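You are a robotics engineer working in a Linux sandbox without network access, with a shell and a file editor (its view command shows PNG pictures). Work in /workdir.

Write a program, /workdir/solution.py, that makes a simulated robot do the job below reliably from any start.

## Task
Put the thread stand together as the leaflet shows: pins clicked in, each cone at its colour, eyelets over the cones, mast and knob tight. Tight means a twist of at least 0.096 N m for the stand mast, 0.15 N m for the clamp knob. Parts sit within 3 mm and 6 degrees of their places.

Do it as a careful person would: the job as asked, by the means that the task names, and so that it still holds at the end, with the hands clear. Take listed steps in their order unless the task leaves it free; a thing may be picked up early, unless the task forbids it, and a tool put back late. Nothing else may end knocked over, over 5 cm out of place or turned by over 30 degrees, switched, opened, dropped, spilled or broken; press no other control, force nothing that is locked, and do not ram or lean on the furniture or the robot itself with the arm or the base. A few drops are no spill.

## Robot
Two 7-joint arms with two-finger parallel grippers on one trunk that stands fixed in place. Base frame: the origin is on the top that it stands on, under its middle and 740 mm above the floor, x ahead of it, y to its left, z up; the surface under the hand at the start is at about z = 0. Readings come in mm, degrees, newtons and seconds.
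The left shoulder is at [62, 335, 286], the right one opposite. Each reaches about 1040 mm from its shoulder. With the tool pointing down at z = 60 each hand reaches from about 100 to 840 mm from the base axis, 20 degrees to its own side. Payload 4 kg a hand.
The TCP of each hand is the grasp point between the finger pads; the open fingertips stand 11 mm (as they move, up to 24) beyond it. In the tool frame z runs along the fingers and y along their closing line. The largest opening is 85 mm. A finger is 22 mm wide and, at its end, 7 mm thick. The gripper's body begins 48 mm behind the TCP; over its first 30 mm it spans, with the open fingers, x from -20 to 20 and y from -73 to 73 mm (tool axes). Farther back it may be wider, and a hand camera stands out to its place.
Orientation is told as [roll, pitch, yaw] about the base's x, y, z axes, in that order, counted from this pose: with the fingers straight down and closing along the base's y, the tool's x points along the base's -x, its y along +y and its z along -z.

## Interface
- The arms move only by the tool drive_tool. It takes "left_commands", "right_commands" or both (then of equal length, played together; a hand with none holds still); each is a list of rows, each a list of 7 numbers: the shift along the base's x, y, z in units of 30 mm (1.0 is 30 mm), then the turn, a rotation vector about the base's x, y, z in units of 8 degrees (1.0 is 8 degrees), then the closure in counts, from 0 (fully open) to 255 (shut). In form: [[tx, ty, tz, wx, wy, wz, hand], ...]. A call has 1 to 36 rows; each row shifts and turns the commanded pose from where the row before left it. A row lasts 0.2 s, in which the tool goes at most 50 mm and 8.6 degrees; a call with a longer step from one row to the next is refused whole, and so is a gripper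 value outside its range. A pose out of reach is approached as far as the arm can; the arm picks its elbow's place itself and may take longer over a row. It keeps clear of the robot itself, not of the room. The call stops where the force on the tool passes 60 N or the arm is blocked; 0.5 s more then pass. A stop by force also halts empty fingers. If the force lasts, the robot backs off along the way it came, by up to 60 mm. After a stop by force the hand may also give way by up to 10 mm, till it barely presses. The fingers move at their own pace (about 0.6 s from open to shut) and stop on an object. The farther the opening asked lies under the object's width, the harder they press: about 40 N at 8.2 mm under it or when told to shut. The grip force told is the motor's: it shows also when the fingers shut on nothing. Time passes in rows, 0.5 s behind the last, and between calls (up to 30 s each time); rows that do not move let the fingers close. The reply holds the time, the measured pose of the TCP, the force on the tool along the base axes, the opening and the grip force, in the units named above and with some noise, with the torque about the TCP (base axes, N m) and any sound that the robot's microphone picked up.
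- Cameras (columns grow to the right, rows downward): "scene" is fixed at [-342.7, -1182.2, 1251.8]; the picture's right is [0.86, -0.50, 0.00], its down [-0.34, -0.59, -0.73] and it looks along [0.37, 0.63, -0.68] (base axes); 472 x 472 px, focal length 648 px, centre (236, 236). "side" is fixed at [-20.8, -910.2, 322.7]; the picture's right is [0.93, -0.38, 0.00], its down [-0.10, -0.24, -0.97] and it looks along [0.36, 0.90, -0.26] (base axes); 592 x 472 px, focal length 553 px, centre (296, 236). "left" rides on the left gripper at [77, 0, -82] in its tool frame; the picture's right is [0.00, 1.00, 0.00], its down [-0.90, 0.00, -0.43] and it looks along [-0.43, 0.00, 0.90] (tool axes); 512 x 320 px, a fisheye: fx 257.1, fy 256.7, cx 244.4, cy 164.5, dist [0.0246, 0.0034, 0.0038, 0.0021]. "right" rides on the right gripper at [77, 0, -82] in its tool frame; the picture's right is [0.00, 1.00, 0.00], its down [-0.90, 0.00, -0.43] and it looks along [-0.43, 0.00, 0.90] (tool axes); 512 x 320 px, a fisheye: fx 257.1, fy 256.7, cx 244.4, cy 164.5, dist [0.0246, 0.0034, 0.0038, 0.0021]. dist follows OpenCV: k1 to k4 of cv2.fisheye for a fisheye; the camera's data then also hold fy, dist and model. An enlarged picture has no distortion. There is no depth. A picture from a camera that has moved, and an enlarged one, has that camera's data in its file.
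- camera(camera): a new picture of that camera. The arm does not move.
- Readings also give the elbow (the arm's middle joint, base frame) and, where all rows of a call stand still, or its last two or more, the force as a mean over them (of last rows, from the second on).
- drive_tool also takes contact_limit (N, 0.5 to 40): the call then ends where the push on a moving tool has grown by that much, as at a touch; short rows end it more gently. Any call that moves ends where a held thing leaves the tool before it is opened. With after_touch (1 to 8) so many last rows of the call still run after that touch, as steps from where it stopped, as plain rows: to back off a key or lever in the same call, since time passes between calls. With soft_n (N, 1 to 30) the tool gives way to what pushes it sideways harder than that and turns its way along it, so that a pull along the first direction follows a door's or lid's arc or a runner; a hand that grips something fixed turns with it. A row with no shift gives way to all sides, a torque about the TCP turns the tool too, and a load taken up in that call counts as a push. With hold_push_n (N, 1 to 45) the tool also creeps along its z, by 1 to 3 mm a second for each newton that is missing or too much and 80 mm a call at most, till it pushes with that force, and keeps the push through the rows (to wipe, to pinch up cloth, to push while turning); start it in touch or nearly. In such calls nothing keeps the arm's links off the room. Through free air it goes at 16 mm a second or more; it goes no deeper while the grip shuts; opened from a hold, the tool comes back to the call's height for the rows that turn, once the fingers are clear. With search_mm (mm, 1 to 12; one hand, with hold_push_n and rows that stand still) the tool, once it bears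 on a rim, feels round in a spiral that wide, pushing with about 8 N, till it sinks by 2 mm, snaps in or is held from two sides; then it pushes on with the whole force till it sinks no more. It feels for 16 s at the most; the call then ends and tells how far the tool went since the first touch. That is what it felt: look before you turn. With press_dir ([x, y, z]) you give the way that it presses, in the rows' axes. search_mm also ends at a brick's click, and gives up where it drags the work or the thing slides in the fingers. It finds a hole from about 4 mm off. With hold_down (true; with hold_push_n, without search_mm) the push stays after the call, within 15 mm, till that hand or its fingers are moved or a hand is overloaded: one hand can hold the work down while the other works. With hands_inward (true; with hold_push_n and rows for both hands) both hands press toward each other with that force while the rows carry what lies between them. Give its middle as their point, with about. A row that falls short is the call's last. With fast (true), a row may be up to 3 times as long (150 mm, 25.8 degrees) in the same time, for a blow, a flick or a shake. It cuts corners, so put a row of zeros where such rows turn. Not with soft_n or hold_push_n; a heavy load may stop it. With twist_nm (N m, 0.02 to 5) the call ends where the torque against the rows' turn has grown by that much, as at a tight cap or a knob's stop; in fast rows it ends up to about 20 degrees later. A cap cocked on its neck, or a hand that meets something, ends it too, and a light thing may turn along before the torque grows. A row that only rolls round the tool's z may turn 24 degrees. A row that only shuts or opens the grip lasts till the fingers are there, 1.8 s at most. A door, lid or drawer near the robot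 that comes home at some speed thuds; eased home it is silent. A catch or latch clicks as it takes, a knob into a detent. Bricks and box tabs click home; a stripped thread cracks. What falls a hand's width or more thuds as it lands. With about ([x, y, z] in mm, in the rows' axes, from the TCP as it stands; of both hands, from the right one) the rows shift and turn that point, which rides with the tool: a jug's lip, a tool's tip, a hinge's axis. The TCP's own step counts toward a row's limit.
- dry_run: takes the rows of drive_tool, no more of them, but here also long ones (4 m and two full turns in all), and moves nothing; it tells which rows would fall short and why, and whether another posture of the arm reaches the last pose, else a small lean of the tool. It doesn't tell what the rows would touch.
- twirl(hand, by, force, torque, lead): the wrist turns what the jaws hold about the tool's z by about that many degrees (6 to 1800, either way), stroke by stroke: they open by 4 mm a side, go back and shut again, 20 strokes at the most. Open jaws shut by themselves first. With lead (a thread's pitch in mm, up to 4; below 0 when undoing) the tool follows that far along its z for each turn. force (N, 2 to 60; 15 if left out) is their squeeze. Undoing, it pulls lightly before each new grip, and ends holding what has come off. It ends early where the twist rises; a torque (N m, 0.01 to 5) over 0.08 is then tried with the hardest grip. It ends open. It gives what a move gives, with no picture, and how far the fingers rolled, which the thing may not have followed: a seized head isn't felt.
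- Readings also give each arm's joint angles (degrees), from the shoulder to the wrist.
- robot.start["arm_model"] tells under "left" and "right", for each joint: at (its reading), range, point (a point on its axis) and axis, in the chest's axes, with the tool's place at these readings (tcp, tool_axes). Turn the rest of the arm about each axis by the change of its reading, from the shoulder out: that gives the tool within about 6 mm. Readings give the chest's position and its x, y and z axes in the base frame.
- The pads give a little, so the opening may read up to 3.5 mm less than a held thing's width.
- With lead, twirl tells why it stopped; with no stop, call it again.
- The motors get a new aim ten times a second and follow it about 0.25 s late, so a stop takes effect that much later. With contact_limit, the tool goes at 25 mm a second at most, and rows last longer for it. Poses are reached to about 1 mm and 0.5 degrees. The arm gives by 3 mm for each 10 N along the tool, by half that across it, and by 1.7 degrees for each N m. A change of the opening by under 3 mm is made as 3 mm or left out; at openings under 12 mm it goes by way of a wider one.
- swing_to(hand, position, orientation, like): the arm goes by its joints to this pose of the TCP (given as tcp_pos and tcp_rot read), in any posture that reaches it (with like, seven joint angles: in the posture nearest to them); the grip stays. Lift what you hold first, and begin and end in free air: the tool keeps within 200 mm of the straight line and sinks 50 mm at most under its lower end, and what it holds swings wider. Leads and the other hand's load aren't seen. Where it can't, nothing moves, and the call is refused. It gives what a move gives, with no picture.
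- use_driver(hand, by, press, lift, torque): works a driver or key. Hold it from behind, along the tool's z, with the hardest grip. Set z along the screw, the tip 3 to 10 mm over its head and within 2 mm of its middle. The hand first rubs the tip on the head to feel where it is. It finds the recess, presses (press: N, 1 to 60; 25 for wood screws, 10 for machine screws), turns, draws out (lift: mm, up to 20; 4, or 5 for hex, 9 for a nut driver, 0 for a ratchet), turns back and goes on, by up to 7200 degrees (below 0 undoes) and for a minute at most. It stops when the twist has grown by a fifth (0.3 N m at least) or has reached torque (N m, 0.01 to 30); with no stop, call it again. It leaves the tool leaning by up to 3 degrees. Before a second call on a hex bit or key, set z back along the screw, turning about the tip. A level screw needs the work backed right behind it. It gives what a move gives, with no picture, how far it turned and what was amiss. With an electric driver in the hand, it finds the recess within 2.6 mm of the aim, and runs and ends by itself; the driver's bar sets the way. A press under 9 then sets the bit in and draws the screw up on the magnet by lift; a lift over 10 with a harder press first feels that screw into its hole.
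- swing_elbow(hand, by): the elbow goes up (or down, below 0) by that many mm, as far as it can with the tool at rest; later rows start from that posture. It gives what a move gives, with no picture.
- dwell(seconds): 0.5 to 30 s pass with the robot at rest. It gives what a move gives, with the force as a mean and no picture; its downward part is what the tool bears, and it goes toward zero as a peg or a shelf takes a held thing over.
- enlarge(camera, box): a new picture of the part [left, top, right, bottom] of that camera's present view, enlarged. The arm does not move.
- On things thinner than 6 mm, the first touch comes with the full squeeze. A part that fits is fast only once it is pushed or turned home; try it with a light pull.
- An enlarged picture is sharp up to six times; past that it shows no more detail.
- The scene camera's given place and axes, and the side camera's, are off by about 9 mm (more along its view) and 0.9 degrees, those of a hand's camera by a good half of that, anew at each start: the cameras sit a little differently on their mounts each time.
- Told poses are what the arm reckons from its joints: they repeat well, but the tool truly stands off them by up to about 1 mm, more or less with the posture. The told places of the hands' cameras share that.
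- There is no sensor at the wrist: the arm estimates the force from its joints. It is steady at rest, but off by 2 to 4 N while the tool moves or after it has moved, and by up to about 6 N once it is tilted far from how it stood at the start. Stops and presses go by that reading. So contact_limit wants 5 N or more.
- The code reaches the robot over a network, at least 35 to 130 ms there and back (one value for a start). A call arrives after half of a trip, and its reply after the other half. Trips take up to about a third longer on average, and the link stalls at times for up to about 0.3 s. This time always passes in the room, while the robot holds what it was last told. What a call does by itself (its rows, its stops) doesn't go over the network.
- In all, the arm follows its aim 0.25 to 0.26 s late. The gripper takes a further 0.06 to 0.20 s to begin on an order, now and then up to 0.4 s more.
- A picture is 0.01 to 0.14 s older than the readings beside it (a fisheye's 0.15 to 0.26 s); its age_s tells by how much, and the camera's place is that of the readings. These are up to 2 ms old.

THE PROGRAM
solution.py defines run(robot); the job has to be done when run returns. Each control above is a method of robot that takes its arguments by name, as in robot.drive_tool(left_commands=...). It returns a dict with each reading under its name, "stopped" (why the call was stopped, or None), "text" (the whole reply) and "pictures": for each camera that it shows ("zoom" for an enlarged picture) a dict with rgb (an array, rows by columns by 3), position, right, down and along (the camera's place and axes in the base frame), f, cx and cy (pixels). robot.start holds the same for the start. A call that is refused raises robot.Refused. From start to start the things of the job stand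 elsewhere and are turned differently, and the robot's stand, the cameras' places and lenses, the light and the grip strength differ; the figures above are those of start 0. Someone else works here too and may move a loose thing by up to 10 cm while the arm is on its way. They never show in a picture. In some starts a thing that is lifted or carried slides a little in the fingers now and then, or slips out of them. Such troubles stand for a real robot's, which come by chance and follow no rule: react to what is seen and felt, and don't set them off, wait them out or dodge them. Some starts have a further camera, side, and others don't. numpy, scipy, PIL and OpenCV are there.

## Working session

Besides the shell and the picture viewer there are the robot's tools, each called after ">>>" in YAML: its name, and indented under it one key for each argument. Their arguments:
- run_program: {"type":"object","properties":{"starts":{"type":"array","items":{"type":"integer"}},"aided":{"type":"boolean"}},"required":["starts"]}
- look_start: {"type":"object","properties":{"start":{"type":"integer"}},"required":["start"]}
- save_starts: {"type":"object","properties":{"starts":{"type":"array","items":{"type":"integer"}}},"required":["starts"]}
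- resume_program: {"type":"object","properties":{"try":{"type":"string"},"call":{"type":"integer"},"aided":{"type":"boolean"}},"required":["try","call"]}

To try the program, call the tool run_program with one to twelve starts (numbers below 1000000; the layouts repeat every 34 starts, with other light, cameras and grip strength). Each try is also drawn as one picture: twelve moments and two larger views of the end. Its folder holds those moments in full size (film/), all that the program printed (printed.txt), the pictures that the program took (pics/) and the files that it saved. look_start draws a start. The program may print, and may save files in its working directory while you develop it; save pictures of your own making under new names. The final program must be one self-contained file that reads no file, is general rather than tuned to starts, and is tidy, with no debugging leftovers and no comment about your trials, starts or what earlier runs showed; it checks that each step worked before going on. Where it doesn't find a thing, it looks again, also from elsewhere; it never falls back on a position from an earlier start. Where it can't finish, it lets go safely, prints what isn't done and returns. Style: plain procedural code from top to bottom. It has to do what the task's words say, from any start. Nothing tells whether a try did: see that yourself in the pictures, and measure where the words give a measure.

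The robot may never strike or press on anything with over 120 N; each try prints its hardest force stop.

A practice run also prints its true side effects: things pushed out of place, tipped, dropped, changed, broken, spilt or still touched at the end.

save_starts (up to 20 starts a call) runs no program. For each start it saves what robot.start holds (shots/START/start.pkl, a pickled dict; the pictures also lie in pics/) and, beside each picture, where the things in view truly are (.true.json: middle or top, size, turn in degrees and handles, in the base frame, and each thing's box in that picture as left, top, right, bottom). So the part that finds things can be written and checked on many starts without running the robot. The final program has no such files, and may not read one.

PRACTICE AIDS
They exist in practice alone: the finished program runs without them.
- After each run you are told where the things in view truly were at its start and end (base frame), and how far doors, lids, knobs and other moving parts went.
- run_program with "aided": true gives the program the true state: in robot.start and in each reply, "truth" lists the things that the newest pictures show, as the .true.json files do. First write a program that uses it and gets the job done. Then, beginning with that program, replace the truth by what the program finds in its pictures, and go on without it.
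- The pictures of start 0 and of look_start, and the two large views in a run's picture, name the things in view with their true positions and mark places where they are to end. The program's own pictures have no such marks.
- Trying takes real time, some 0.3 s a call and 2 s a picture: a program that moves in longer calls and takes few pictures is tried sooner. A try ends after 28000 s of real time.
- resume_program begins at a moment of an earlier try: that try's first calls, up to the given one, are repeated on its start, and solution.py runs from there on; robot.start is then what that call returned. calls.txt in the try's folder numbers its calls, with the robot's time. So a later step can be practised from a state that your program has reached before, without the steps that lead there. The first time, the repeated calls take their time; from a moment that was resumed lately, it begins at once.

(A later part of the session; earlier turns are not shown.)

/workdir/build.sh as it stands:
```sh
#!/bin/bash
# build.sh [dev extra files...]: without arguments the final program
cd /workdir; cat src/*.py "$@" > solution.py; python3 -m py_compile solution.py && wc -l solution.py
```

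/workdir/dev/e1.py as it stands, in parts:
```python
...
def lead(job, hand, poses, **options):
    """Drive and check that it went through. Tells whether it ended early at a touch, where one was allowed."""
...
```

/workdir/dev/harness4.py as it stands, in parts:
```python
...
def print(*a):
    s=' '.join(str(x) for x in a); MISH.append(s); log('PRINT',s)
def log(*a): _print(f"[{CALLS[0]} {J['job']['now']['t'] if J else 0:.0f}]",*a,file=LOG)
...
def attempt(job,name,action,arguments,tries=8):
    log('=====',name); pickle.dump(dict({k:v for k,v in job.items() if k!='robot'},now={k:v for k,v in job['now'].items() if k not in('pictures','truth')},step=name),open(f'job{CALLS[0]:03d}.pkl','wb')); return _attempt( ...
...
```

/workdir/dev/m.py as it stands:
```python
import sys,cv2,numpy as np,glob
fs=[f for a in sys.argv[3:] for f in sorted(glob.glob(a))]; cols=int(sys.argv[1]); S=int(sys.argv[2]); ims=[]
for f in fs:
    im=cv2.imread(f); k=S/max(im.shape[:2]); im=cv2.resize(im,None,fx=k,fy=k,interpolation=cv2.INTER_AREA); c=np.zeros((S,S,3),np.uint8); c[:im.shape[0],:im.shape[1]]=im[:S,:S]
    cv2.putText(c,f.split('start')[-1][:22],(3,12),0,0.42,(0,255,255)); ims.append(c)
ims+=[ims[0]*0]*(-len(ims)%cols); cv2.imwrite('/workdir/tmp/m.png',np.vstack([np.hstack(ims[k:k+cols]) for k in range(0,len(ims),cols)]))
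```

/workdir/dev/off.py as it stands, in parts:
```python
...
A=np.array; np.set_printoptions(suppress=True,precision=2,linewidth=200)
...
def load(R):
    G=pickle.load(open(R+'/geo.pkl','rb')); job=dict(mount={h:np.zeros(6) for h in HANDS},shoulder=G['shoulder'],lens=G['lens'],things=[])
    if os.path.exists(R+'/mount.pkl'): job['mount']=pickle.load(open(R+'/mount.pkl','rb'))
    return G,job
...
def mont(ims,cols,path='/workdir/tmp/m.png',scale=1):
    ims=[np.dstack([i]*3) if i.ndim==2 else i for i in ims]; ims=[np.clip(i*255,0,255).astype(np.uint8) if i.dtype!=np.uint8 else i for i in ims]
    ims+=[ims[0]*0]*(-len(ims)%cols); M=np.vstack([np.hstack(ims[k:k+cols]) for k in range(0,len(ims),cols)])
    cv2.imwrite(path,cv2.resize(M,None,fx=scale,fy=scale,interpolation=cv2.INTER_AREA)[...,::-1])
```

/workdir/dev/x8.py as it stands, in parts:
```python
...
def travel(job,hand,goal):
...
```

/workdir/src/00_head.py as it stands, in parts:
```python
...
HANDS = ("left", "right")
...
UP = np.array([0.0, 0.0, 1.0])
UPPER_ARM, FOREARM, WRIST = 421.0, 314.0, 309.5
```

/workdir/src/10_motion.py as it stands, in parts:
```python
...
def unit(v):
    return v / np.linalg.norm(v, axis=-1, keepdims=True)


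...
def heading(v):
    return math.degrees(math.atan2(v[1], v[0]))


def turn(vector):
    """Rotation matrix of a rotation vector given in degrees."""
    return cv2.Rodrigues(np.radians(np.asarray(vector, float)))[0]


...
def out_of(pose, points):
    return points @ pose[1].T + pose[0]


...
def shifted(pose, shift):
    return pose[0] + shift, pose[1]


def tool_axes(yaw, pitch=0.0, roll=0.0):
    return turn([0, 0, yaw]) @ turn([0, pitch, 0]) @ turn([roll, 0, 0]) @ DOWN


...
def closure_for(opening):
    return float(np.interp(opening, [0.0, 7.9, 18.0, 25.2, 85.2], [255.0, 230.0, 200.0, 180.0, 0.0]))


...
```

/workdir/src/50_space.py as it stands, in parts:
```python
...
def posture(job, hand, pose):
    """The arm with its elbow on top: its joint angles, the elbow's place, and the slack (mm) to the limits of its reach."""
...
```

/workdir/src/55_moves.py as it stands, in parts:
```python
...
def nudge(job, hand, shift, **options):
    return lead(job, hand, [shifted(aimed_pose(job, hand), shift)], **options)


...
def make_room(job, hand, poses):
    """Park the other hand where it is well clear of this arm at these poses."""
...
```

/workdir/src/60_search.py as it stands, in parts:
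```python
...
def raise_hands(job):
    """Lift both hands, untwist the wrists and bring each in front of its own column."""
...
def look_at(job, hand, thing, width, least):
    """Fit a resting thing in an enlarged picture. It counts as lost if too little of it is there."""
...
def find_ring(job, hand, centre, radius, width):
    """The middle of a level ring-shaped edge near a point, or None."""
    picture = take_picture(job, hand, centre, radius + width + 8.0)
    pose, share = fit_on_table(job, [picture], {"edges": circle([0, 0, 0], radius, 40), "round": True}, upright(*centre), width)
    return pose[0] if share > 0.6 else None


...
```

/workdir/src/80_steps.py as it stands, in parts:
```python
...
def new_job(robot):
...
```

```bash
cd /workdir && cat > dev/q2.py <<'E'
exec(open('/workdir/dev/off.py').read())
import re
rows=[]
for d in glob.glob('/workdir/runs/026_*')+glob.glob('/workdir/runs/034_*'):
    J=pickle.load(open(sorted(glob.glob(d+'/job*.pkl'))[0],'rb')); last=None
    for l in open(d+'/log.txt'):
        m=re.search(r' ([lr]) \[([^]]*)\] \[([^]]*)\].* q\[([^]]*)\]',l)
        if not m or m[4]==last or 'twirl' in l or 'swing' in l: continue
        last=m[4]; h={'l':'left','r':'right'}[m[1]]; q=A([int(x) for x in m[4].split(',')])*J['mirror'][h]; rot=[float(x) for x in m[3].split()]
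        pose=(A([float(x) for x in m[2].split()]),tool_axes(rot[2],rot[1],rot[0])); S=J['shoulder'][h]
        e=S+UPPER_ARM*(turn([0,0,-q[0]])@turn([0,q[1],0]))[:,2]
        jm,em,sl=posture(J,h,pose); u=unit(pose[0]-WRIST*pose[1][:,2]-S); top=unit(em-S-u*((em-S)@u)); side=np.cross(u,top)
        ang=lambda v: math.degrees(math.atan2(v@side,v@top))
        rows.append([ang(e-S),ang(-pose[1][:,2]),jm[6],jm[5],jm[4],1 if h=='left' else -1,jm[0],q[6],q[5],jm[3]])
R=A(rows); np.save('/workdir/tmp/elb.npy',R); print(len(R))
for lo,hi in ((0,3),(3,10),(10,20),(20,40),(40,70),(70,180)):
    k=(abs(R[:,1])>=lo)&(abs(R[:,1])<hi); sg=np.sign(R[k,1]); print('planar',lo,hi,k.sum(),'real along',np.percentile(R[k,0]*sg,[1,10,50,90,99]))
k=abs(R[:,1])<5
for lo,hi in ((-180,-100),(-100,-60),(-60,-20),(-20,20),(20,60),(60,100),(100,180)):
    j=k&(R[:,2]>=lo)&(R[:,2]<hi); print('roll',lo,hi,j.sum(),[np.percentile(R[j&(R[:,5]==s),0],[1,10,50,90,99]).round() for s in (1,-1) if (j&(R[:,5]==s)).any()])
E
python3 dev/q2.py
```

```text
4561
planar 0 3 3768 real along [-28.43 -11.17   0.    10.33  26.61]
planar 3 10 364 real along [-27.93 -17.06  -0.06   7.86  23.72]
planar 10 20 57 real along [-18.12 -16.59   1.43  12.47  17.23]
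planar 20 40 143 real along [-10.81  -8.17   2.53  18.46  61.65]
planar 40 70 226 real along [-15.63  -8.84   1.52  11.13  66.28]
planar 70 180 3 real along [-39.53 -37.67 -29.42  -7.92  -3.08]
roll -180 -100 14 [array([-11., -10.,  -9.,  -8.,  -7.]), array([ 9., 10., 18., 32., 32.])]
roll -100 -60 560 [array([-24.,  -7.,  -1.,   5.,  14.]), array([-8., -1.,  5., 25., 39.])]
roll -60 -20 118 [array([-14., -12.,  -7.,   3.,  11.]), array([-9., -4.,  2.,  8., 19.])]
roll -20 20 2598 [array([-24., -13.,  -1.,   4.,  14.]), array([-10.,  -2.,   2.,  16.,  28.])]
roll 20 60 115 [array([-18., -14.,  -4.,   8.,  12.]), array([-12.,  -4.,   6.,  17.,  36.])]
roll 60 100 465 [array([-38., -28.,  -4.,   3.,  21.]), array([-9., -2.,  3., 12., 19.])]
roll 100 180 15 [array([-30., -14.,  -5.,  -0.,   0.]), array([-21., -20., -12.,  -7.,  -6.])]
```

```bash
cd /workdir
f(){ awk -v a=$2 -v b=$3 '{split($1,x,"["); n=x[2]+0} n>=a && n<=b' runs/034_start$1/log.txt | grep -E "SPOTF|free|FIND|found|thud|PADTRY" | sed -E 's/ +/ /g; s/array//' | cut -c1-110 | head -$4; echo; }; f 18 176 186 5; f 19 104 150 8; f 20 585 625 9; f 24 680 730 9; f 24 900 912 6; ls runs/034_start24/view{7,9}0*; ls runs/034_start20/view6[0-2]*; ls runs/034_start19/view1[12]*; ls runs/034_start18/view18*
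```

```text
[176 301] FIND AGAIN pin
[185 315] free pin [ 491.4 -296.7 6. ] -90.1 tilt 0.0 d [-4.4 3.2 0. ] share 0.69
[185 315] found rack [ 495.8 -299.8 6. ] 0

[104 170] FIND AGAIN pin
[113 184] free pin [ 446. -111.5 11.5] -90.0 tilt 4.1 d [ 0.5 -1.5 5.5] share 0.23
[113 184] free pin [269.7 208.3 5. ] -88.6 tilt 0.0 d [-5.3 6.7 0. ] share 0.65
[113 184] SPOTF pin (([439.1, 72.3, 3.5]), -46, 90) 0.35 cpu 7
[125 215] free pin [ 441.5 -114.1 6. ] -89.9 tilt 0.0 d [-4. -4. 0.] share 0.00
[125 215] free pin [271. 197.6 5. ] -88.6 tilt 0.0 d [-4. -4. 0.] share 0.00
[125 215] SPOTF pin (([507.9, 2.1, 3.5]), 132, 90) 0.26 cpu 3
[125 215] free pin [442.8 76.4 3.5] -49.2 tilt 90.0 d [3.8 4.1 0. ] share 0.50

[595 1141] PADTRY left 0 y -1.0 MISS the pad slipped out of the left hand
[595 1141] FIND AGAIN pad
[609 1164] free pad [267.8 -10.4 15.4] -89.7 tilt 9.8 d [-3.6 -0.1 -4.6] share 0.24
[609 1164] SPOTF pad (([242.6, -16.9, 46.8]), 52, 75) 0.25 cpu 10
[621 1194] free pad [268.8 -12.2 17.9] -89.8 tilt 12.4 d [-2.5 -1.9 -2. ] share 0.09
[621 1194] SPOTF pad (([288.3, -20.1, 46.8]), -173, 75) 0.12 cpu 11
[621 1194] free pad [245.3 -16.4 46.8] 55.3 tilt 75.0 d [2.6 0.5 0. ] share 0.11

[695 1036] PADTRY left 2 y -1.3 MISS the pad slipped out of the left hand
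[695 1036] FIND AGAIN pad
[707 1055] free pad [240.5 89.7 20.3] -88.4 tilt 0.0 d [2.7 3.4 0. ] share 0.31
[707 1055] SPOTF pad (([223. , 67.9, 46.8]), -168, 75) 0.28 cpu 11
[719 1088] free pad [240.9 92.9 19.6] -88.7 tilt 11.0 d [ 3.2 6.6 -0.6] share 0.15
[719 1088] SPOTF pad (([212.1, 71.6, 46.8]), 62, 75) 0.16 cpu 10
[719 1088] free pad [221. 72.4 46.8] -175.9 tilt 75.0 d [-2. 4.5 0. ] share 0.20

[900 1564] FIND AGAIN pad
[912 1582] free pad [240.7 89.4 20.3] -88.4 tilt 0.0 d [3. 3.1 0. ] share 0.23
[912 1582] SPOTF pad (([271.3, -4.6, 20. ]), 0, 0) 0.87 cpu 9
[912 1582] found table [271.3 -4.6 20. ] 0

runs/034_start24/view707.pkl
runs/034_start20/view609.pkl
runs/034_start20/view621.pkl
runs/034_start19/view1109.pkl
runs/034_start19/view1120.pkl
runs/034_start19/view113.pkl
runs/034_start19/view1131.pkl
runs/034_start19/view125.pkl
runs/034_start18/view185.pklls: cannot access 'runs/034_start24/view90*': No such file or directory
```

```bash
cd /workdir && cat > dev/v1.py <<'E'
exec(open('/workdir/dev/off.py').read())
ims=[]
for a in sys.argv[1:]:
    a,*k=a.split(':'); D=pickle.load(open(f'/workdir/runs/{a}.pkl','rb'))
    for i in (k[0] if k else '0'):
        p=D['P'][int(i)]; im=cv2.resize(p['rgb'],(390,390),interpolation=cv2.INTER_AREA); cv2.putText(im,a[4:],(3,14),0,.5,(255,255,0)); ims.append(im)
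mont(ims,4)
E
python3 dev/v1.py 034_start18/view185:01 034_start19/view113:01 034_start20/view609:01 034_start24/view707:01
```

```text
(no output)
```

View /workdir/tmp/m.png

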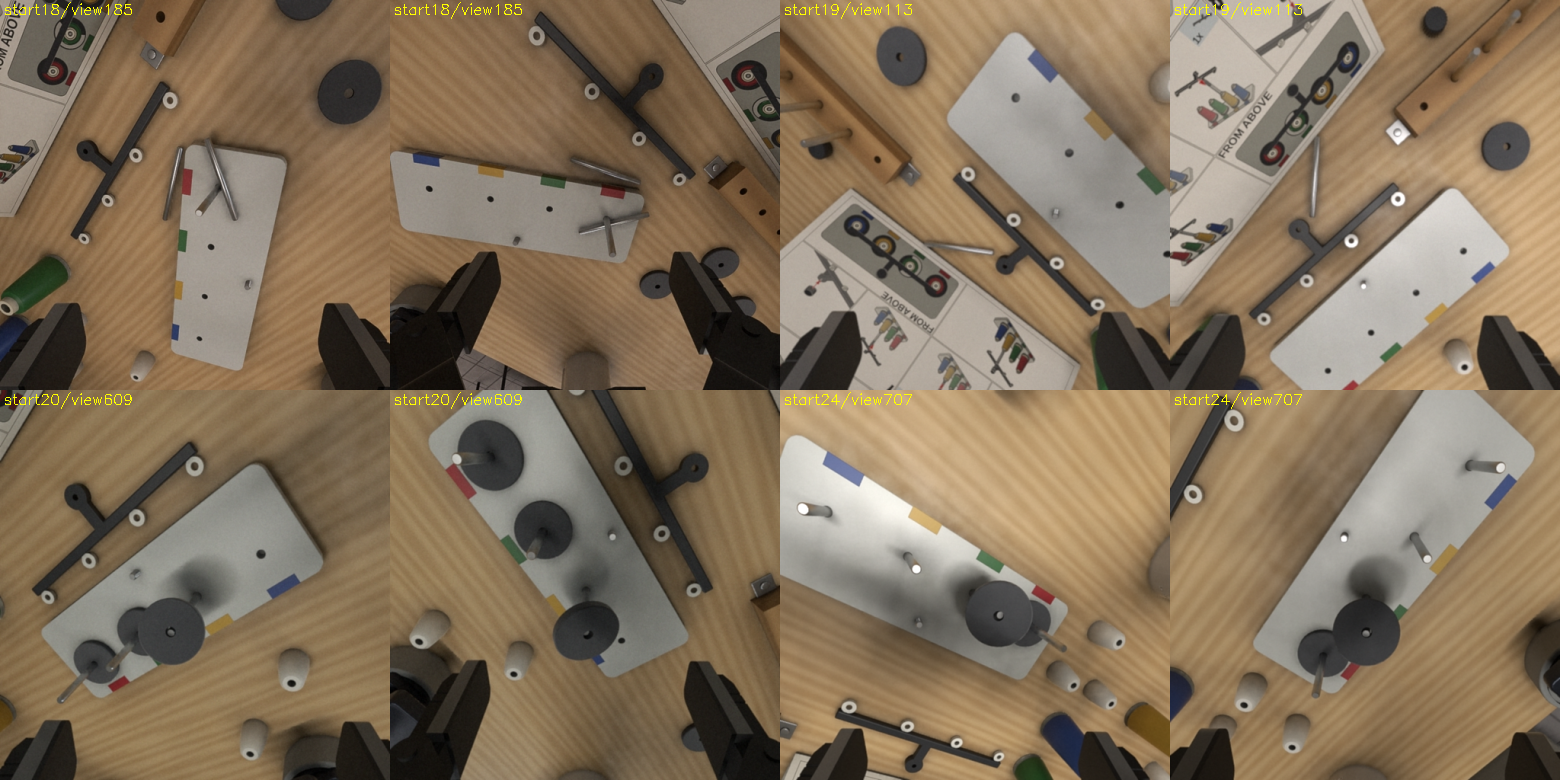

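```bash
cd /workdir; for d in runs/032_* runs/034_*; do awk -v d=${d: -7} '/mount left 8|mount right 8|mount left [4-7]|mount right [4-7]/{m[$4]=$0} /held pad/{p=h; h=$0} /PICK pad/{pk=$0} /fit ring/{r=$0} /PADTRY/{x=p; sub(/.*true off/,"",x); sub(/tilt.*/,"",x); y=pk; sub(/.*pitch/,"",y); rr=r; sub(/.* d /,"",rr); print d,$4,$5,$7,$8,"true",x,"yp",y,"ring",rr}' $d/log.txt; done | sed -E 's/ +/ /g; s/share //' | grep -E "left|MISS" | cut -c1-120
```

```text
start10 left 0 1.1 ok true [ 2.2 0.9 -0.2] yp [135. -0.] ring [0.2 0.1 0. ] 1.00
start11 left 0 0.3 ok true [0.9 1.5 0.1] yp [120. -0.] ring [0.1 0.4 0. ] 1.00
start11 left 0 0.1 ok true [-0.3 1.8 -0. ] yp [ 0. -15.] ring [-1. 0.7 0. ] 1.00
start12 left 0 1.5 ok true [0.1 0.1 0.5] yp [90. -0.] ring [0.3 0.2 0. ] 1.00
start12 left 0 1.5 ok true [ 0.9 -0.5 0.6] yp [105. -0.] ring [0.2 0.2 0. ] 1.00
start12 left 0 1.4 ok true [ 0.2 -0.6 -0.4] yp [165. -0.] ring [-0.1 0.1 0. ] 1.00
_start2 left 0 0.9 ok true [1.1 2.1 0.2] yp [120. -0.] ring [0.3 0.3 0. ] 1.00
_start2 left 0 0.8 ok true [ 1.8 1.2 -0.1] yp [105. -0.] ring [0.3 0.3 0. ] 1.00
start30 left 0 0.5 ok true [ 0.6 -1.4 -0.3] yp [135. -0.] ring [ 0.4 -0.3 0. ] 1.00
_start4 left 0 0.0 ok true [ 0.5 -0.7 0.3] yp [120. -0.] ring [0.6 0.8 0. ] 1.00
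_start4 left 0 0.1 ok true [ 1.1 -0.6 -0.2] yp [135. 20.] ring [ 1. -0.2 0. ] 1.00
_start6 left 0 0.8 ok true [-0.8 0.3 -0.3] yp [105. -0.] ring [0.2 0.5 0. ] 1.00
_start6 left 0 0.8 ok true [-0.5 1.3 -0.6] yp [105. -0.] ring [0.2 0.2 0. ] 1.00
_start6 left 0 0.9 ok true [-0.8 0.9 0.3] yp [-135. -15.] ring [0.6 0.9 0. ] 1.00
_start7 left 0 -1.4 MISS true [ 0.4 -1. 0.2] yp [120. -0.] ring [0.5 0. 0. ] 1.00
_start7 left 1 -1.4 MISS true [ 0.6 -1.3 0.4] yp [-135. -0.] ring [-1.6 -0.9 0. ] 1.00
_start7 left 2 -1.4 ok true [-0.3 -0.1 0.2] yp [-135. -0.] ring [-1.2 -0.4 0. ] 1.00
_start7 left 0 -1.4 ok true [-1.3 -0.4 -0.2] yp [105. -0.] ring [0.6 0.5 0. ] 1.00
_start7 left 0 -1.4 ok true [-1. -0.3 -0. ] yp [180. -5.] ring [0. 0.4 0. ] 1.00
_start8 left 0 0.6 ok true [ 1.3 0.7 -0.3] yp [105. -0.] ring [0.4 0.1 0. ] 1.00
_start8 left 0 0.6 ok true [ 1.8 0.4 -0.4] yp [105. -0.] ring [0.5 0.4 0. ] 1.00
_start8 left 0 0.7 ok true [ 1.6 -0.9 0.6] yp [150. 20.] ring [ 0.3 -0.8 0. ] 1.00
start14 left 0 1.1 ok true [1.6 0.2 0.1] yp [105. -0.] ring [-0.4 0.4 0. ] 1.00
start17 left 0 -0.6 ok true [ 0.3 -0. -0.3] yp [105. -0.] ring [0.3 0.1 0. ] 1.00
start17 left 0 -0.6 ok true [-0. 0.2 0.1] yp [150. -0.] ring [0. 1. 0.] 1.00
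start19 left 0 -1.1 MISS true [ 0.9 -0.2 -0.5] yp [135. -0.] ring [0.3 0.1 0. ] 1.00
start19 left 1 -1.1 MISS true [ 1.1 -0.4 -0.6] yp [-150. -0.] ring [ 0.2 -0.3 0. ] 1.00
start19 left 2 -1.1 ok true [-0.9 -0.9 -0.4] yp [-150. -0.] ring [ 0.1 -0.3 0. ] 1.00
start20 left 0 -1.0 MISS true [-0.1 0.1 -0.5] yp [90. -0.] ring [0.2 1.3 0. ] 1.00
start20 right 0 0.2 MISS true [0.8 0. 0.3] yp [-150. -5.] ring [-2. -3.6 0. ] 0.62
start20 right 1 0.2 MISS true [ 0.6 -0.7 -1.3] yp [150. -0.] ring [0.7 1.9 0. ] 1.00
start24 left 0 -1.3 MISS true [ 0.1 1.3 -0. ] yp [135. -0.] ring [0.5 0.5 0. ] 1.00
start24 left 1 -1.3 MISS true [-0.5 0.5 -0.1] yp [135. -0.] ring [-0.4 0.3 0. ] 1.00
start24 left 2 -1.3 MISS true [ 0.9 1.2 -1.7] yp [135. -0.] ring [0.5 0.3 0. ] 1.00
```

```bash
cd /workdir; cat > dev/x9.py <<'E'


def dev_run(robot):
    job=new_job(robot); raise_hands(job); any(attempt(job,'look',survey,[v],1) for v in range(3)); J['quiet']=True
    for hand in HANDS:
        for twist in (0,-45):
            stud=out_of(job['base']['pose'],A([0,56,34.])); axes=tool_axes(heading(stud-job['shoulder'][hand])+180+twist); over=(stud+25*UP,axes)
            job['closure'][hand]=closure_for(70); make_room(job,hand,[over]); travel(job,hand,shifted(over,80*UP)); out=[]
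            look_at(job,hand,job['base'],9.,.4); stud=out_of(job['base']['pose'],A([0,56,34.])); over=(stud+25*UP,axes)
            for dx,dz in ((0,0),(22,0),(45,0),(68,0),(90,0),(45,40),(0,0)):
                lead(job,hand,[shifted(over,dz*UP-dx*axes[:,0])],step=15.,still=5); f=find_ring(job,hand,stud,3.,4.)
                out.append([np.nan]*2 if f is None else ((f-stud)@axes)[:2])
            o=A(out); log('DRIFT',hand,twist,'y',(o[:,1]-o[0,1]).round(2).tolist(),'x',(o[:,0]-o[0,0]).round(2).tolist(),'mount',job['mount'][hand].round(2).tolist())
            nudge(job,hand,100*UP)
E
./build.sh dev/harness4.py dev/x9.py; for d in runs/032_* runs/034_*; do echo -n "${d: -7} "; for h in left right; do grep "PADTRY $h" $d/log.txt | head -1 | awk '{printf "%s %s ", $4,$7}'; done; echo; done
```

```text
1931 solution.py
_start1 
start10 left 1.1 right 0.0 
start11 left 0.3 right 0.5 
start12 left 1.5 right 0.5 
_start2 left 0.9 right -0.3 
start30 left 0.5 right -0.9 
_start4 left 0.0 right -0.7 
_start6 left 0.8 right 0.3 
_start7 left -1.4 right -0.2 
_start8 left 0.6 right -0.6 
start14 left 1.1 right -0.1 
start17 left -0.6 right 0.1 
start18 right 0.3 
start19 left -1.1 right -0.3 
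start20 left -1.0 right 0.1 
start24 left -1.3 right -0.2 
```

>>> run_program:
  starts: [7,12,19,20,24,14]
  aided: true

```text
start 7: the program ran to its end; ended at 234 s after 160 calls; force stops 0; side effects: none; picture: runs/035_start7/film.png
truly, at the start (base frame, mm): stand base middle [326.0, 104.0, 17.0], turned -93.0 degrees; felt pad middle [655.0, -180.0, 5.0], turned -49.0 degrees; cone insert middle [194.0, 106.0, 22.0], turned -103.0 degrees; thread cone middle [468.0, 556.0, 54.0], turned -145.0 degrees; felt pad middle [276.0, -294.0, 5.0], turned -166.0 degrees; cone insert middle [161.0, 180.0, 22.0], turned -170.0 degrees; thread cone middle [461.0, 332.0, 54.0], turned -4.0 degrees; felt pad middle [296.0, -138.0, 5.0], turned 114.0 degrees; cone insert middle [263.0, 343.0, 22.0], turned 104.0 degrees; thread cone middle [227.0, 494.0, 54.0], turned -95.0 degrees; felt pad middle [153.0, -12.0, 5.0], turned -90.0 degrees; cone insert middle [312.0, 424.0, 22.0], turned -64.0 degrees; thread cone middle [522.0, 429.0, 54.0], turned 123.0 degrees; guide bar middle [489.0, 100.0, 5.0], turned -88.0 degrees; spool pin middle [495.0, -110.0, 56.0], turned 0.0 degrees; spool pin middle [495.0, -155.0, 56.0], turned 0.0 degrees
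truly, at the end (base frame, mm): stand base middle [326.0, 104.0, 17.0], turned -93.0 degrees; felt pad middle [655.0, -180.0, 5.0], turned -49.0 degrees; cone insert middle [194.0, 106.0, 22.0], turned -103.0 degrees; thread cone middle [468.0, 556.0, 54.0], turned -145.0 degrees; felt pad middle [276.0, -294.0, 5.0], turned -166.0 degrees; cone insert middle [161.0, 180.0, 22.0], turned -170.0 degrees; thread cone middle [461.0, 332.0, 54.0], turned -4.0 degrees; felt pad middle [296.0, -138.0, 5.0], turned 114.0 degrees; cone insert middle [263.0, 343.0, 22.0], turned 104.0 degrees; thread cone middle [227.0, 494.0, 54.0], turned -95.0 degrees; felt pad middle [153.0, -12.0, 5.0], turned -90.0 degrees; cone insert middle [312.0, 424.0, 22.0], turned -64.0 degrees; thread cone middle [522.0, 429.0, 54.0], turned 123.0 degrees; guide bar middle [489.0, 100.0, 5.0], turned -88.0 degrees; spool pin middle [495.0, -110.0, 56.0], turned 0.0 degrees; spool pin middle [495.0, -155.0, 56.0], turned 0.0 degrees
 real 234

start 12: the program ran to its end; ended at 240 s after 163 calls; force stops 0; side effects: none; picture: runs/035_start12/film.png
truly, at the start (base frame, mm): stand base middle [337.0, -27.0, 17.0], turned -92.0 degrees; felt pad middle [575.0, -385.0, 5.0], turned 65.0 degrees; cone insert middle [369.0, 356.0, 22.0], turned -126.0 degrees; thread cone middle [528.0, 378.0, 54.0], turned -151.0 degrees; felt pad middle [315.0, -307.0, 5.0], turned -118.0 degrees; cone insert middle [183.0, -53.0, 22.0], turned -50.0 degrees; thread cone middle [383.0, 232.0, 54.0], turned 1.0 degrees; felt pad middle [202.0, -167.0, 5.0], turned 148.0 degrees; cone insert middle [212.0, 227.0, 22.0], turned -132.0 degrees; thread cone middle [214.0, 368.0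, 54.0], turned 19.0 degrees; felt pad middle [172.0, -296.0, 5.0], turned -39.0 degrees; cone insert middle [324.0, 507.0, 22.0], turned -148.0 degrees; thread cone middle [528.0, 193.0, 54.0], turned -151.0 degrees; guide bar middle [484.0, -13.0, 5.0], turned -99.0 degrees; spool pin middle [495.0, -210.0, 56.0], turned 0.0 degrees; spool pin middle [495.0, -255.0, 56.0], turned 0.0 degrees
truly, at the end (base frame, mm): stand base middle [337.0, -27.0, 17.0], turned -92.0 degrees; felt pad middle [575.0, -385.0, 5.0], turned 65.0 degrees; cone insert middle [369.0, 356.0, 22.0], turned -126.0 degrees; thread cone middle [528.0, 378.0, 54.0], turned -151.0 degrees; felt pad middle [315.0, -307.0, 5.0], turned -118.0 degrees; cone insert middle [183.0, -53.0, 22.0], turned -50.0 degrees; thread cone middle [383.0, 232.0, 54.0], turned 1.0 degrees; felt pad middle [202.0, -167.0, 5.0], turned 148.0 degrees; cone insert middle [212.0, 227.0, 22.0], turned -132.0 degrees; thread cone middle [214.0, 368.0, 54.0], turned 19.0 degrees; felt pad middle [172.0, -296.0, 5.0], turned -39.0 degrees; cone insert middle [324.0, 507.0, 22.0], turned -148.0 degrees; thread cone middle [528.0, 193.0, 54.0], turned -151.0 degrees; guide bar middle [484.0, -13.0, 5.0], turned -99.0 degrees; spool pin middle [495.0, -210.0, 56.0], turned 0.0 degrees; spool pin middle [495.0, -255.0, 56.0], turned 0.0 degrees
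 real 215

start 19: the program ran to its end; ended at 235 s after 163 calls; force stops 0; side effects: none; picture: runs/035_start19/film.png
truly, at the start (base frame, mm): stand base middle [292.0, 83.0, 17.0], turned -89.0 degrees; felt pad middle [389.0, -409.0, 5.0], turned 151.0 degrees; cone insert middle [172.0, 58.0, 22.0], turned -122.0 degrees; thread cone middle [295.0, 467.0, 54.0], turned 79.0 degrees; felt pad middle [105.0, -196.0, 5.0], turned -129.0 degrees; cone insert middle [380.0, 479.0, 22.0], turned -23.0 degrees; thread cone middle [410.0, 279.0, 54.0], turned 6.0 degrees; felt pad middle [343.0, -161.0, 5.0], turned 22.0 degrees; cone insert middle [132.0, 247.0, 22.0], turned -28.0 degrees; thread cone middle [159.0, 493.0, 54.0], turned 180.0 degrees; felt pad middle [532.0, -341.0, 5.0], turned 103.0 degrees; cone insert middle [433.0, 412.0, 22.0], turned 100.0 degrees; thread cone middle [324.0, 325.0, 54.0], turned -25.0 degrees; guide bar middle [414.0, 100.0, 5.0], turned -90.0 degrees; spool pin middle [445.0, -110.0, 56.0], turned 0.0 degrees; spool pin middle [445.0, -155.0, 56.0], turned 0.0 degrees
truly, at the end (base frame, mm): stand base middle [292.0, 83.0, 17.0], turned -89.0 degrees; felt pad middle [389.0, -409.0, 5.0], turned 151.0 degrees; cone insert middle [172.0, 58.0, 22.0], turned -122.0 degrees; thread cone middle [295.0, 467.0, 54.0], turned 79.0 degrees; felt pad middle [105.0, -196.0, 5.0], turned -129.0 degrees; cone insert middle [380.0, 479.0, 22.0], turned -23.0 degrees; thread cone middle [410.0, 279.0, 54.0], turned 6.0 degrees; felt pad middle [343.0, -161.0, 5.0], turned 22.0 degrees; cone insert middle [132.0, 247.0, 22.0], turned -28.0 degrees; thread cone middle [159.0, 493.0, 54.0], turned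 180.0 degrees; felt pad middle [532.0, -341.0, 5.0], turned 103.0 degrees; cone insert middle [433.0, 412.0, 22.0], turned 100.0 degrees; thread cone middle [324.0, 325.0, 54.0], turned -25.0 degrees; guide bar middle [414.0, 100.0, 5.0], turned -90.0 degrees; spool pin middle [445.0, -110.0, 56.0], turned 0.0 degrees; spool pin middle [445.0, -155.0, 56.0], turned 0.0 degrees
 real 218

start 20: the program ran to its end; ended at 233 s after 160 calls; force stops 0; side effects: none; picture: runs/035_start20/film.png
truly, at the start (base frame, mm): stand base middle [285.0, 30.0, 17.0], turned -90.0 degrees; felt pad middle [526.0, -304.0, 5.0], turned 41.0 degrees; cone insert middle [513.0, 443.0, 22.0], turned -11.0 degrees; thread cone middle [368.0, 459.0, 54.0], turned 88.0 degrees; felt pad middle [376.0, -262.0, 5.0], turned 81.0 degrees; cone insert middle [166.0, 345.0, 22.0], turned 66.0 degrees; thread cone middle [413.0, 249.0, 54.0], turned 170.0 degrees; felt pad middle [282.0, -318.0, 5.0], turned -153.0 degrees; cone insert middle [86.0, 47.0, 22.0], turned 21.0 degrees; thread cone middle [289.0, 378.0, 54.0], turned -5.0 degrees; felt pad middle [170.0, -178.0, 5.0], turned 133.0 degrees; cone insert middle [146.0, -47.0, 22.0], turned -28.0 degrees; thread cone middle [486.0, 337.0, 54.0], turned 108.0 degrees; guide bar middle [401.0, 38.0, 5.0], turned -89.0 degrees; spool pin middle [445.0, -160.0, 56.0], turned 0.0 degrees; spool pin middle [445.0, -205.0, 56.0], turned 0.0 degrees
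truly, at the end (base frame, mm): stand base middle [285.0, 30.0, 17.0], turned -90.0 degrees; felt pad middle [526.0, -304.0, 5.0], turned 41.0 degrees; cone insert middle [513.0, 443.0, 22.0], turned -11.0 degrees; thread cone middle [368.0, 459.0, 54.0], turned 88.0 degrees; felt pad middle [376.0, -262.0, 5.0], turned 81.0 degrees; cone insert middle [166.0, 345.0, 22.0], turned 66.0 degrees; thread cone middle [413.0, 249.0, 54.0], turned 170.0 degrees; felt pad middle [282.0, -318.0, 5.0], turned -153.0 degrees; cone insert middle [86.0, 47.0, 22.0], turned 21.0 degrees; thread cone middle [289.0, 378.0, 54.0], turned -5.0 degrees; felt pad middle [170.0, -178.0, 5.0], turned 133.0 degrees; cone insert middle [146.0, -47.0, 22.0], turned -28.0 degrees; thread cone middle [486.0, 337.0, 54.0], turned 108.0 degrees; guide bar middle [401.0, 38.0, 5.0], turned -89.0 degrees; spool pin middle [445.0, -160.0, 56.0], turned 0.0 degrees; spool pin middle [445.0, -205.0, 56.0], turned 0.0 degrees
 real 233

start 24: the program ran to its end; ended at 222 s after 160 calls; force stops 0; side effects: none; picture: runs/035_start24/film.png
truly, at the start (base frame, mm): stand base middle [252.0, 47.0, 17.0], turned -88.0 degrees; felt pad middle [296.0, -196.0, 5.0], turned -159.0 degrees; cone insert middle [194.0, 287.0, 22.0], turned 114.0 degrees; thread cone middle [521.0, 569.0, 54.0], turned 133.0 degrees; felt pad middle [384.0, -52.0, 5.0], turned -100.0 degrees; cone insert middle [272.0, 268.0, 22.0], turned 116.0 degrees; thread cone middle [438.0, 339.0, 54.0], turned -11.0 degrees; felt pad middle [423.0, -268.0, 5.0], turned 129.0 degrees; cone insert middle [269.0, 348.0, 22.0], turned 103.0 degrees; thread cone middle [271.0, 474.0, 54.0], turned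 103.0 degrees; felt pad middle [598.0, -238.0, 5.0], turned 122.0 degrees; cone insert middle [353.0, 613.0, 22.0], turned 177.0 degrees; thread cone middle [351.0, 333.0, 54.0], turned 33.0 degrees; guide bar middle [464.0, 150.0, 5.0], turned -90.0 degrees; spool pin middle [495.0, -60.0, 56.0], turned 0.0 degrees; spool pin middle [495.0, -105.0, 56.0], turned 0.0 degrees
truly, at the end (base frame, mm): stand base middle [252.0, 47.0, 17.0], turned -88.0 degrees; felt pad middle [296.0, -196.0, 5.0], turned -159.0 degrees; cone insert middle [194.0, 287.0, 22.0], turned 114.0 degrees; thread cone middle [521.0, 569.0, 54.0], turned 133.0 degrees; felt pad middle [384.0, -52.0, 5.0], turned -100.0 degrees; cone insert middle [272.0, 268.0, 22.0], turned 116.0 degrees; thread cone middle [438.0, 339.0, 54.0], turned -11.0 degrees; felt pad middle [423.0, -268.0, 5.0], turned 129.0 degrees; cone insert middle [269.0, 348.0, 22.0], turned 103.0 degrees; thread cone middle [271.0, 474.0, 54.0], turned 103.0 degrees; felt pad middle [598.0, -238.0, 5.0], turned 122.0 degrees; cone insert middle [353.0, 613.0, 22.0], turned 177.0 degrees; thread cone middle [351.0, 333.0, 54.0], turned 33.0 degrees; guide bar middle [464.0, 150.0, 5.0], turned -90.0 degrees; spool pin middle [495.0, -60.0, 56.0], turned 0.0 degrees; spool pin middle [495.0, -105.0, 56.0], turned 0.0 degrees
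 real 226

start 14: the program ran to its end; ended at 223 s after 160 calls; force stops 0; side effects: none; picture: runs/035_start14/film.png
truly, at the start (base frame, mm): stand base middle [234.0, -19.0, 17.0], turned 41.0 degrees; felt pad middle [204.0, -382.0, 5.0], turned -75.0 degrees; cone insert middle [128.0, 188.0, 22.0], turned -6.0 degrees; thread cone middle [480.0, 468.0, 54.0], turned 163.0 degrees; felt pad middle [437.0, -413.0, 5.0], turned -89.0 degrees; cone insert middle [203.0, 319.0, 22.0], turned -159.0 degrees; thread cone middle [364.0, 241.0, 54.0], turned 22.0 degrees; felt pad middle [242.0, -282.0, 5.0], turned 161.0 degrees; cone insert middle [252.0, 190.0, 22.0], turned -32.0 degrees; thread cone middle [259.0, 421.0, 54.0], turned -109.0 degrees; felt pad middle [407.0, -278.0, 5.0], turned -91.0 degrees; cone insert middle [246.0, 253.0, 22.0], turned 146.0 degrees; thread cone middle [347.0, 339.0, 54.0], turned -105.0 degrees; guide bar middle [485.0, -40.0, 5.0], turned -89.0 degrees; spool pin middle [495.0, -210.0, 56.0], turned 0.0 degrees; spool pin middle [495.0, -255.0, 56.0], turned 0.0 degrees
truly, at the end (base frame, mm): stand base middle [234.0, -19.0, 17.0], turned 41.0 degrees; felt pad middle [204.0, -382.0, 5.0], turned -75.0 degrees; cone insert middle [128.0, 188.0, 22.0], turned -6.0 degrees; thread cone middle [480.0, 468.0, 54.0], turned 163.0 degrees; felt pad middle [437.0, -413.0, 5.0], turned -89.0 degrees; cone insert middle [203.0, 319.0, 22.0], turned -159.0 degrees; thread cone middle [364.0, 241.0, 54.0], turned 22.0 degrees; felt pad middle [242.0, -282.0, 5.0], turned 161.0 degrees; cone insert middle [252.0, 190.0, 22.0], turned -32.0 degrees; thread cone middle [259.0, 421.0, 54.0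], turned -109.0 degrees; felt pad middle [407.0, -278.0, 5.0], turned -91.0 degrees; cone insert middle [246.0, 253.0, 22.0], turned 146.0 degrees; thread cone middle [347.0, 339.0, 54.0], turned -105.0 degrees; guide bar middle [485.0, -40.0, 5.0], turned -89.0 degrees; spool pin middle [495.0, -210.0, 56.0], turned 0.0 degrees; spool pin middle [495.0, -255.0, 56.0], turned 0.0 degrees
 real 227
```

```bash
cd /workdir && grep -h -E "DRIFT|Error" runs/035_start{7,12,19,20,24,14}/log.txt | sed -E 's/^\[[^]]*\] DRIFT//; s/, / /g' | awk '{if (NR%2==0) sub(/mount.*/,""); print}'
```

```text
 left 0 y [0.0 0.04 0.02 0.07 0.07 -0.14 -0.04] x [0.0 -0.22 -0.07 -0.31 -0.11 -0.18 -0.14] mount [-0.57 -0.37 -3.21 0.35 0.23 -0.05]
 left -45 y [0.0 0.03 0.06 -0.03 -0.13 0.14 0.19] x [0.0 0.11 0.17 0.1 0.15 0.1 -0.08] 
 right 0 y [0.0 -0.13 -0.03 -0.14 -0.57 -0.23 -0.31] x [0.0 -0.35 -0.08 0.11 0.18 0.07 0.27] mount [-4.8 -0.16 1.48 -0.23 0.12 0.23]
 right -45 y [0.0 -0.11 -0.32 -0.18 -0.24 -0.09 0.05] x [0.0 0.3 0.37 0.28 0.5 0.43 0.11] 
 left 0 y [0.0 0.26 0.26 0.15 0.02 -0.01 0.08] x [0.0 0.29 0.27 0.41 0.29 0.44 0.07] mount [4.99 -2.64 2.8 -0.29 -0.03 -0.49]
 left -45 y [0.0 0.05 0.27 0.11 0.36 0.11 0.08] x [0.0 -0.11 -0.1 0.04 0.1 0.18 -0.07] 
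 right 0 y [0.0 0.34 0.42 0.44 0.16 0.18 0.24] x [0.0 0.1 -0.11 0.1 0.55 0.15 -0.1] mount [-0.88 -0.38 -10.1 0.23 0.31 -0.3]
 right -45 y [0.0 -0.18 -0.13 0.2 -0.13 -0.33 -0.18] x [0.0 -0.18 -0.23 0.01 0.06 0.02 -0.21] 
 left 0 y [0.0 -0.29 -0.12 -0.13 -0.07 0.07 -0.1] x [0.0 0.11 -0.13 0.07 -0.17 0.02 -0.15] mount [1.02 -3.67 -1.64 0.35 0.44 -0.23]
 left -45 y [0.0 0.09 -0.01 0.21 -0.03 0.01 0.1] x [0.0 -0.15 -0.26 -0.34 -0.44 -0.26 -0.27] 
 right 0 y [0.0 -0.09 -0.13 -0.19 -0.09 -0.31 -0.09] x [0.0 0.01 0.0 0.11 0.08 0.02 -0.22] mount [-1.08 3.02 0.69 -0.27 -0.5 -0.37]
 right -45 y [0.0 0.06 -0.07 0.0 -0.09 0.13 0.1] x [0.0 0.08 0.04 0.15 0.18 0.1 0.02] 
 left 0 y [0.0 -0.18 0.01 -0.08 -0.26 -0.03 -0.1] x [0.0 0.03 0.09 0.18 0.28 0.35 0.14] mount [0.67 -0.34 -2.98 0.68 0.03 0.35]
 left -45 y [0.0 0.29 0.18 0.26 0.24 0.26 0.32] x [0.0 -0.05 0.17 0.13 0.5 0.32 -0.13] 
 right 0 y [nan nan nan nan nan nan nan] x [nan nan nan nan nan nan nan] mount [-3.21 -6.78 -10.36 0.48 0.48 -0.63]
 right -45 y [0.0 0.1 -0.07 -0.07 -0.23 -0.09 0.23] x [0.0 0.19 0.35 0.36 0.44 0.43 0.37] 
 left 0 y [0.0 0.4 0.46 0.66 0.72 0.29 0.45] x [0.0 0.02 -0.16 -0.1 -0.18 -0.24 0.03] mount [-4.76 -6.47 0.81 0.25 0.37 -0.69]
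 left -45 y [0.0 -0.09 0.1 0.35 0.53 0.18 -0.29] x [0.0 -0.15 -0.07 -0.17 -0.07 -0.21 -0.04] 
 right 0 y [0.0 0.12 -0.12 0.05 -0.2 0.03 0.09] x [0.0 -0.11 0.05 0.16 0.37 0.03 -0.09] mount [-6.0 -0.29 -10.66 -0.42 0.0 0.27]
 right -45 y [0.0 -0.03 -0.08 0.03 -0.05 0.02 -0.09] x [0.0 -0.07 0.17 0.34 0.36 0.39 0.07] 
 left 0 y [0.0 -0.09 -0.24 -0.14 -0.4 -0.12 -0.01] x [0.0 -0.21 -0.2 -0.16 0.02 -0.07 -0.2] mount [-5.08 5.21 15.76 0.67 0.14 -0.15]
 left -45 y [0.0 -0.17 -0.28 -0.37 -0.22 -0.01 -0.21] x [0.0 -0.36 -0.03 -0.16 -0.25 -0.07 -0.19] 
 right 0 y [0.0 -0.04 0.11 0.14 0.09 0.13 -0.18] x [0.0 0.26 0.16 -0.12 -0.17 0.06 -0.17] mount [-2.89 -3.56 5.59 0.57 -0.0 -0.1]
 right -45 y [0.0 0.01 0.05 0.11 0.02 0.04 -0.04] x [0.0 0.06 0.16 0.08 0.11 -0.19 0.12] 
```

```bash
cd /workdir; for d in 032_start7 034_start19 034_start20 034_start24; do echo $d; awk '/  over/{on=1; c=0; s=""} on&&/held pad|thud|stopped/{c++; if(c<=2){x=$0; sub(/true off.*/,"",x); sub(/^[^h]*held pad/,"",x); s=s" | "x}} /PADTRY/{if(/MISS/)print $1,$4,$5,s; on=0}' runs/$d/log.txt | sed -E 's/ +/ /g' | cut -c1-200; done; grep -A8 "fit base" runs/035_start20/log.txt | head -0; ls runs/035_start20/pics | sed -n '40,46p'; grep -E "mount|spot base" runs/035_start20/log.txt | cut -c1-120
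```

```text
032_start7
[308 left 0 | [-2.7 -1.3 22.1] d [-1.5 0.1 -3. ] tilt -21.9 share 0.86 op 53.7 | [-2.6 -1.3 22. ] d [ 0.1 -0. -0.1] tilt -22.4 share 0.89 op 53.7 
[362 left 1 | [ 0.2 -1.2 18.9] d [ 0.5 0.1 -4.6] tilt 1.6 share 0.81 op 53.7 | [-0.4 -1.2 18.7] d [-0.6 0.1 -0.2] tilt -1.0 share 0.85 op 53.2 
034_start19
[1589 left 0 | [ 1.5 -0.7 17.9] d [-0.1 0.4 -4.7] tilt -0.1 share 0.70 op 54.2 | [ 0.6 -0.7 18.1] d [-0.9 -0. 0.1] tilt -2.2 share 0.71 op 54.2 
[1684 left 1 | [ 1.3 -0.8 23.6] d [-1.1 0.3 -2.3] tilt -2.5 share 0.69 op 55.4 | [ 1.3 -0.8 23.5] d [ 0. -0. -0.1] tilt 0.4 share 0.68 op 53.8 
034_start20
[595 left 0 | [-7.7 -1.1 27.4] d [-5.7 -0.1 1.1] tilt -23.7 share 0.80 op 56.7 | [587 1132] drive l [271.2 -11.3 140.2] [ 0.2 0.5 120. ] F[-0.2 1. -0.1] op 52.8/0.0 q[40, 26, -24, 109, 14, 46, -12] ['
[783 right 0 | [ 1.7 0.3 22.9] d [ 1.9 0.1 -3.7] tilt 28.1 share 0.99 op 53.6 | [ 2.3 0.3 22.2] d [ 0.6 0. -0.7] tilt 31.1 share 0.86 op 53.3 
[820 right 1 | [-2.3 0.3 24.7] d [-1.7 0.1 -1.4] tilt -4.9 share 0.77 op 54.3 | [817 1664] drive r [274. -6.6 135.9] [ -0.2 0. -75.2] F[-3.2 1.2 0.3] op 52.8/0.0 q[36, 26, -27, 111, 16, 46, 32] ['stop
034_start24
[571 left 0 | [-1.8 -1.3 23. ] d [-0.2 0. -3.1] tilt -1.9 share 0.96 op 54.0 | [-2. -1.3 22.9] d [-0.2 -0. -0.2] tilt -4.4 share 0.97 op 53.7 
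[600 left 1 | [-1.7 -1.3 19.6] d [ 0.3 0.1 -3.2] tilt -0.0 share 0.89 op 54.3 | [-1.8 -1.2 19.4] d [-0. 0.1 -0.3] tilt -0.5 share 0.93 op 53.7 
[695 left 2 | [-5.9 -1.3 26.1] d [-3.8 0.1 -0.5] tilt -22.6 share 0.79 op 56.1 | [692 1032] drive l [239. 85. 142.2] [ -0.1 -0.2 121.7] F[-0.3 -0.4 -2.7] op 51.9/0.0 q[35, 15, -21, 125, 9, 40, -5] ['s
064_zoom.png
068_zoom.json
068_zoom.png
071_zoom.json
071_zoom.png
079_zoom.json
079_zoom.png
[34 45] spot base (array([265.4,  29.8,   0. ]), -90, 0) 0.71 cpu 2
[60 84] mount right 1 [ 0.   0.5 -6.7  0.4  0.1  0.1] [269.   22.6   0. ] 0.06
[60 84] mount right 3 [ -3.4  -7.4 -10.3   0.4   0.6  -0.7] [272.   30.6   0. ] 0.21
[60 84] mount right 8 [ -3.2  -6.8 -10.4   0.5   0.5  -0.6] [271.9  30.8   0. ] 0.32
[86 122] mount left 1 [ 0.   0.3 -3.   0.7  0.1  0. ] [271.6  30.5   0. ] 0.05
[86 122] mount left 3 [ 1.7 -0.3 -3.1  0.7 -0.1  0.2] [271.3  29.7   0. ] 0.08
[86 122] mount left 8 [ 0.7 -0.3 -3.   0.7  0.   0.4] [271.3  29.6   0. ] 0.19
[86 122] spot base (array([271.9,  29.8,   0. ]), -90, 0) 1.16 cpu 2
[103 158] DRIFT left 0 y [0.0, -0.18, 0.01, -0.08, -0.26, -0.03, -0.1] x [0.0, 0.03, 0.09, 0.18, 0.28, 0.35, 0.14] mount
[121 180] DRIFT left -45 y [0.0, 0.29, 0.18, 0.26, 0.24, 0.26, 0.32] x [0.0, -0.05, 0.17, 0.13, 0.5, 0.32, -0.13] mount 
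[141 210] DRIFT right 0 y [nan, nan, nan, nan, nan, nan, nan] x [nan, nan, nan, nan, nan, nan, nan] mount [-3.21, -6.78,
[159 232] DRIFT right -45 y [0.0, 0.1, -0.07, -0.07, -0.23, -0.09, 0.23] x [0.0, 0.19, 0.35, 0.36, 0.44, 0.43, 0.37] mou
```

```bash
cd /workdir && grep -E "fit base|fit ring" runs/034_start20/log.txt | awk '{split($1,x,"["); n=x[2]+0} n>480 && n<900' | sed -E 's/ +/ /g' | cut -c1-100; python3 dev/m.py 4 380 runs/034_start20/o76*_base.jpg runs/034_start20/o76*_ring.jpg runs/034_start24/o5[5-6]*_held.jpg runs/034_start24/o5[5-6]*_ring.jpg runs/034_start19/o157*_held.jpg
```

```text
[504 984] fit base [271.7 30.7 -0.1] -89.9 d [-0.1 0.3 0. ] share 1.00
[507 987] fit ring [271.8 71. 105.1] 0.0 d [0.1 0.3 0. ] share 1.00
[577 1119] fit base [271.3 29.7 0.1] -89.9 d [-0.4 -0.9 0. ] share 1.00
[580 1122] fit ring [271.5 -9. 105. ] 0.0 d [0.2 1.3 0. ] share 1.00
[764 1561] fit base [271.8 31. -0. ] -89.9 d [0.5 1.3 0. ] share 0.93
[767 1564] fit ring [269.9 -12.6 105.3] 0.0 d [-2. -3.6 0. ] share 0.62
[807 1652] fit base [272.1 30.6 0.3] -90.0 d [ 0.2 -0.3 0. ] share 1.00
[810 1654] fit ring [272.7 -7.5 105.2] 0.0 d [0.7 1.9 0. ] share 1.00
[846 1716] fit base [271.2 29.5 0.2] -89.9 d [-0.9 -1.1 0. ] share 1.00
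[849 1719] fit ring [271.4 149.6 104.9] 0.0 d [0.4 0.2 0. ] share 1.00
[877 1766] fit base [271.2 29.6 -0.1] -89.9 d [0.1 0.1 0. ] share 1.00
[880 1768] fit ring [272.4 69.7 105.1] 0.0 d [1.2 0. 0. ] share 1.00
```

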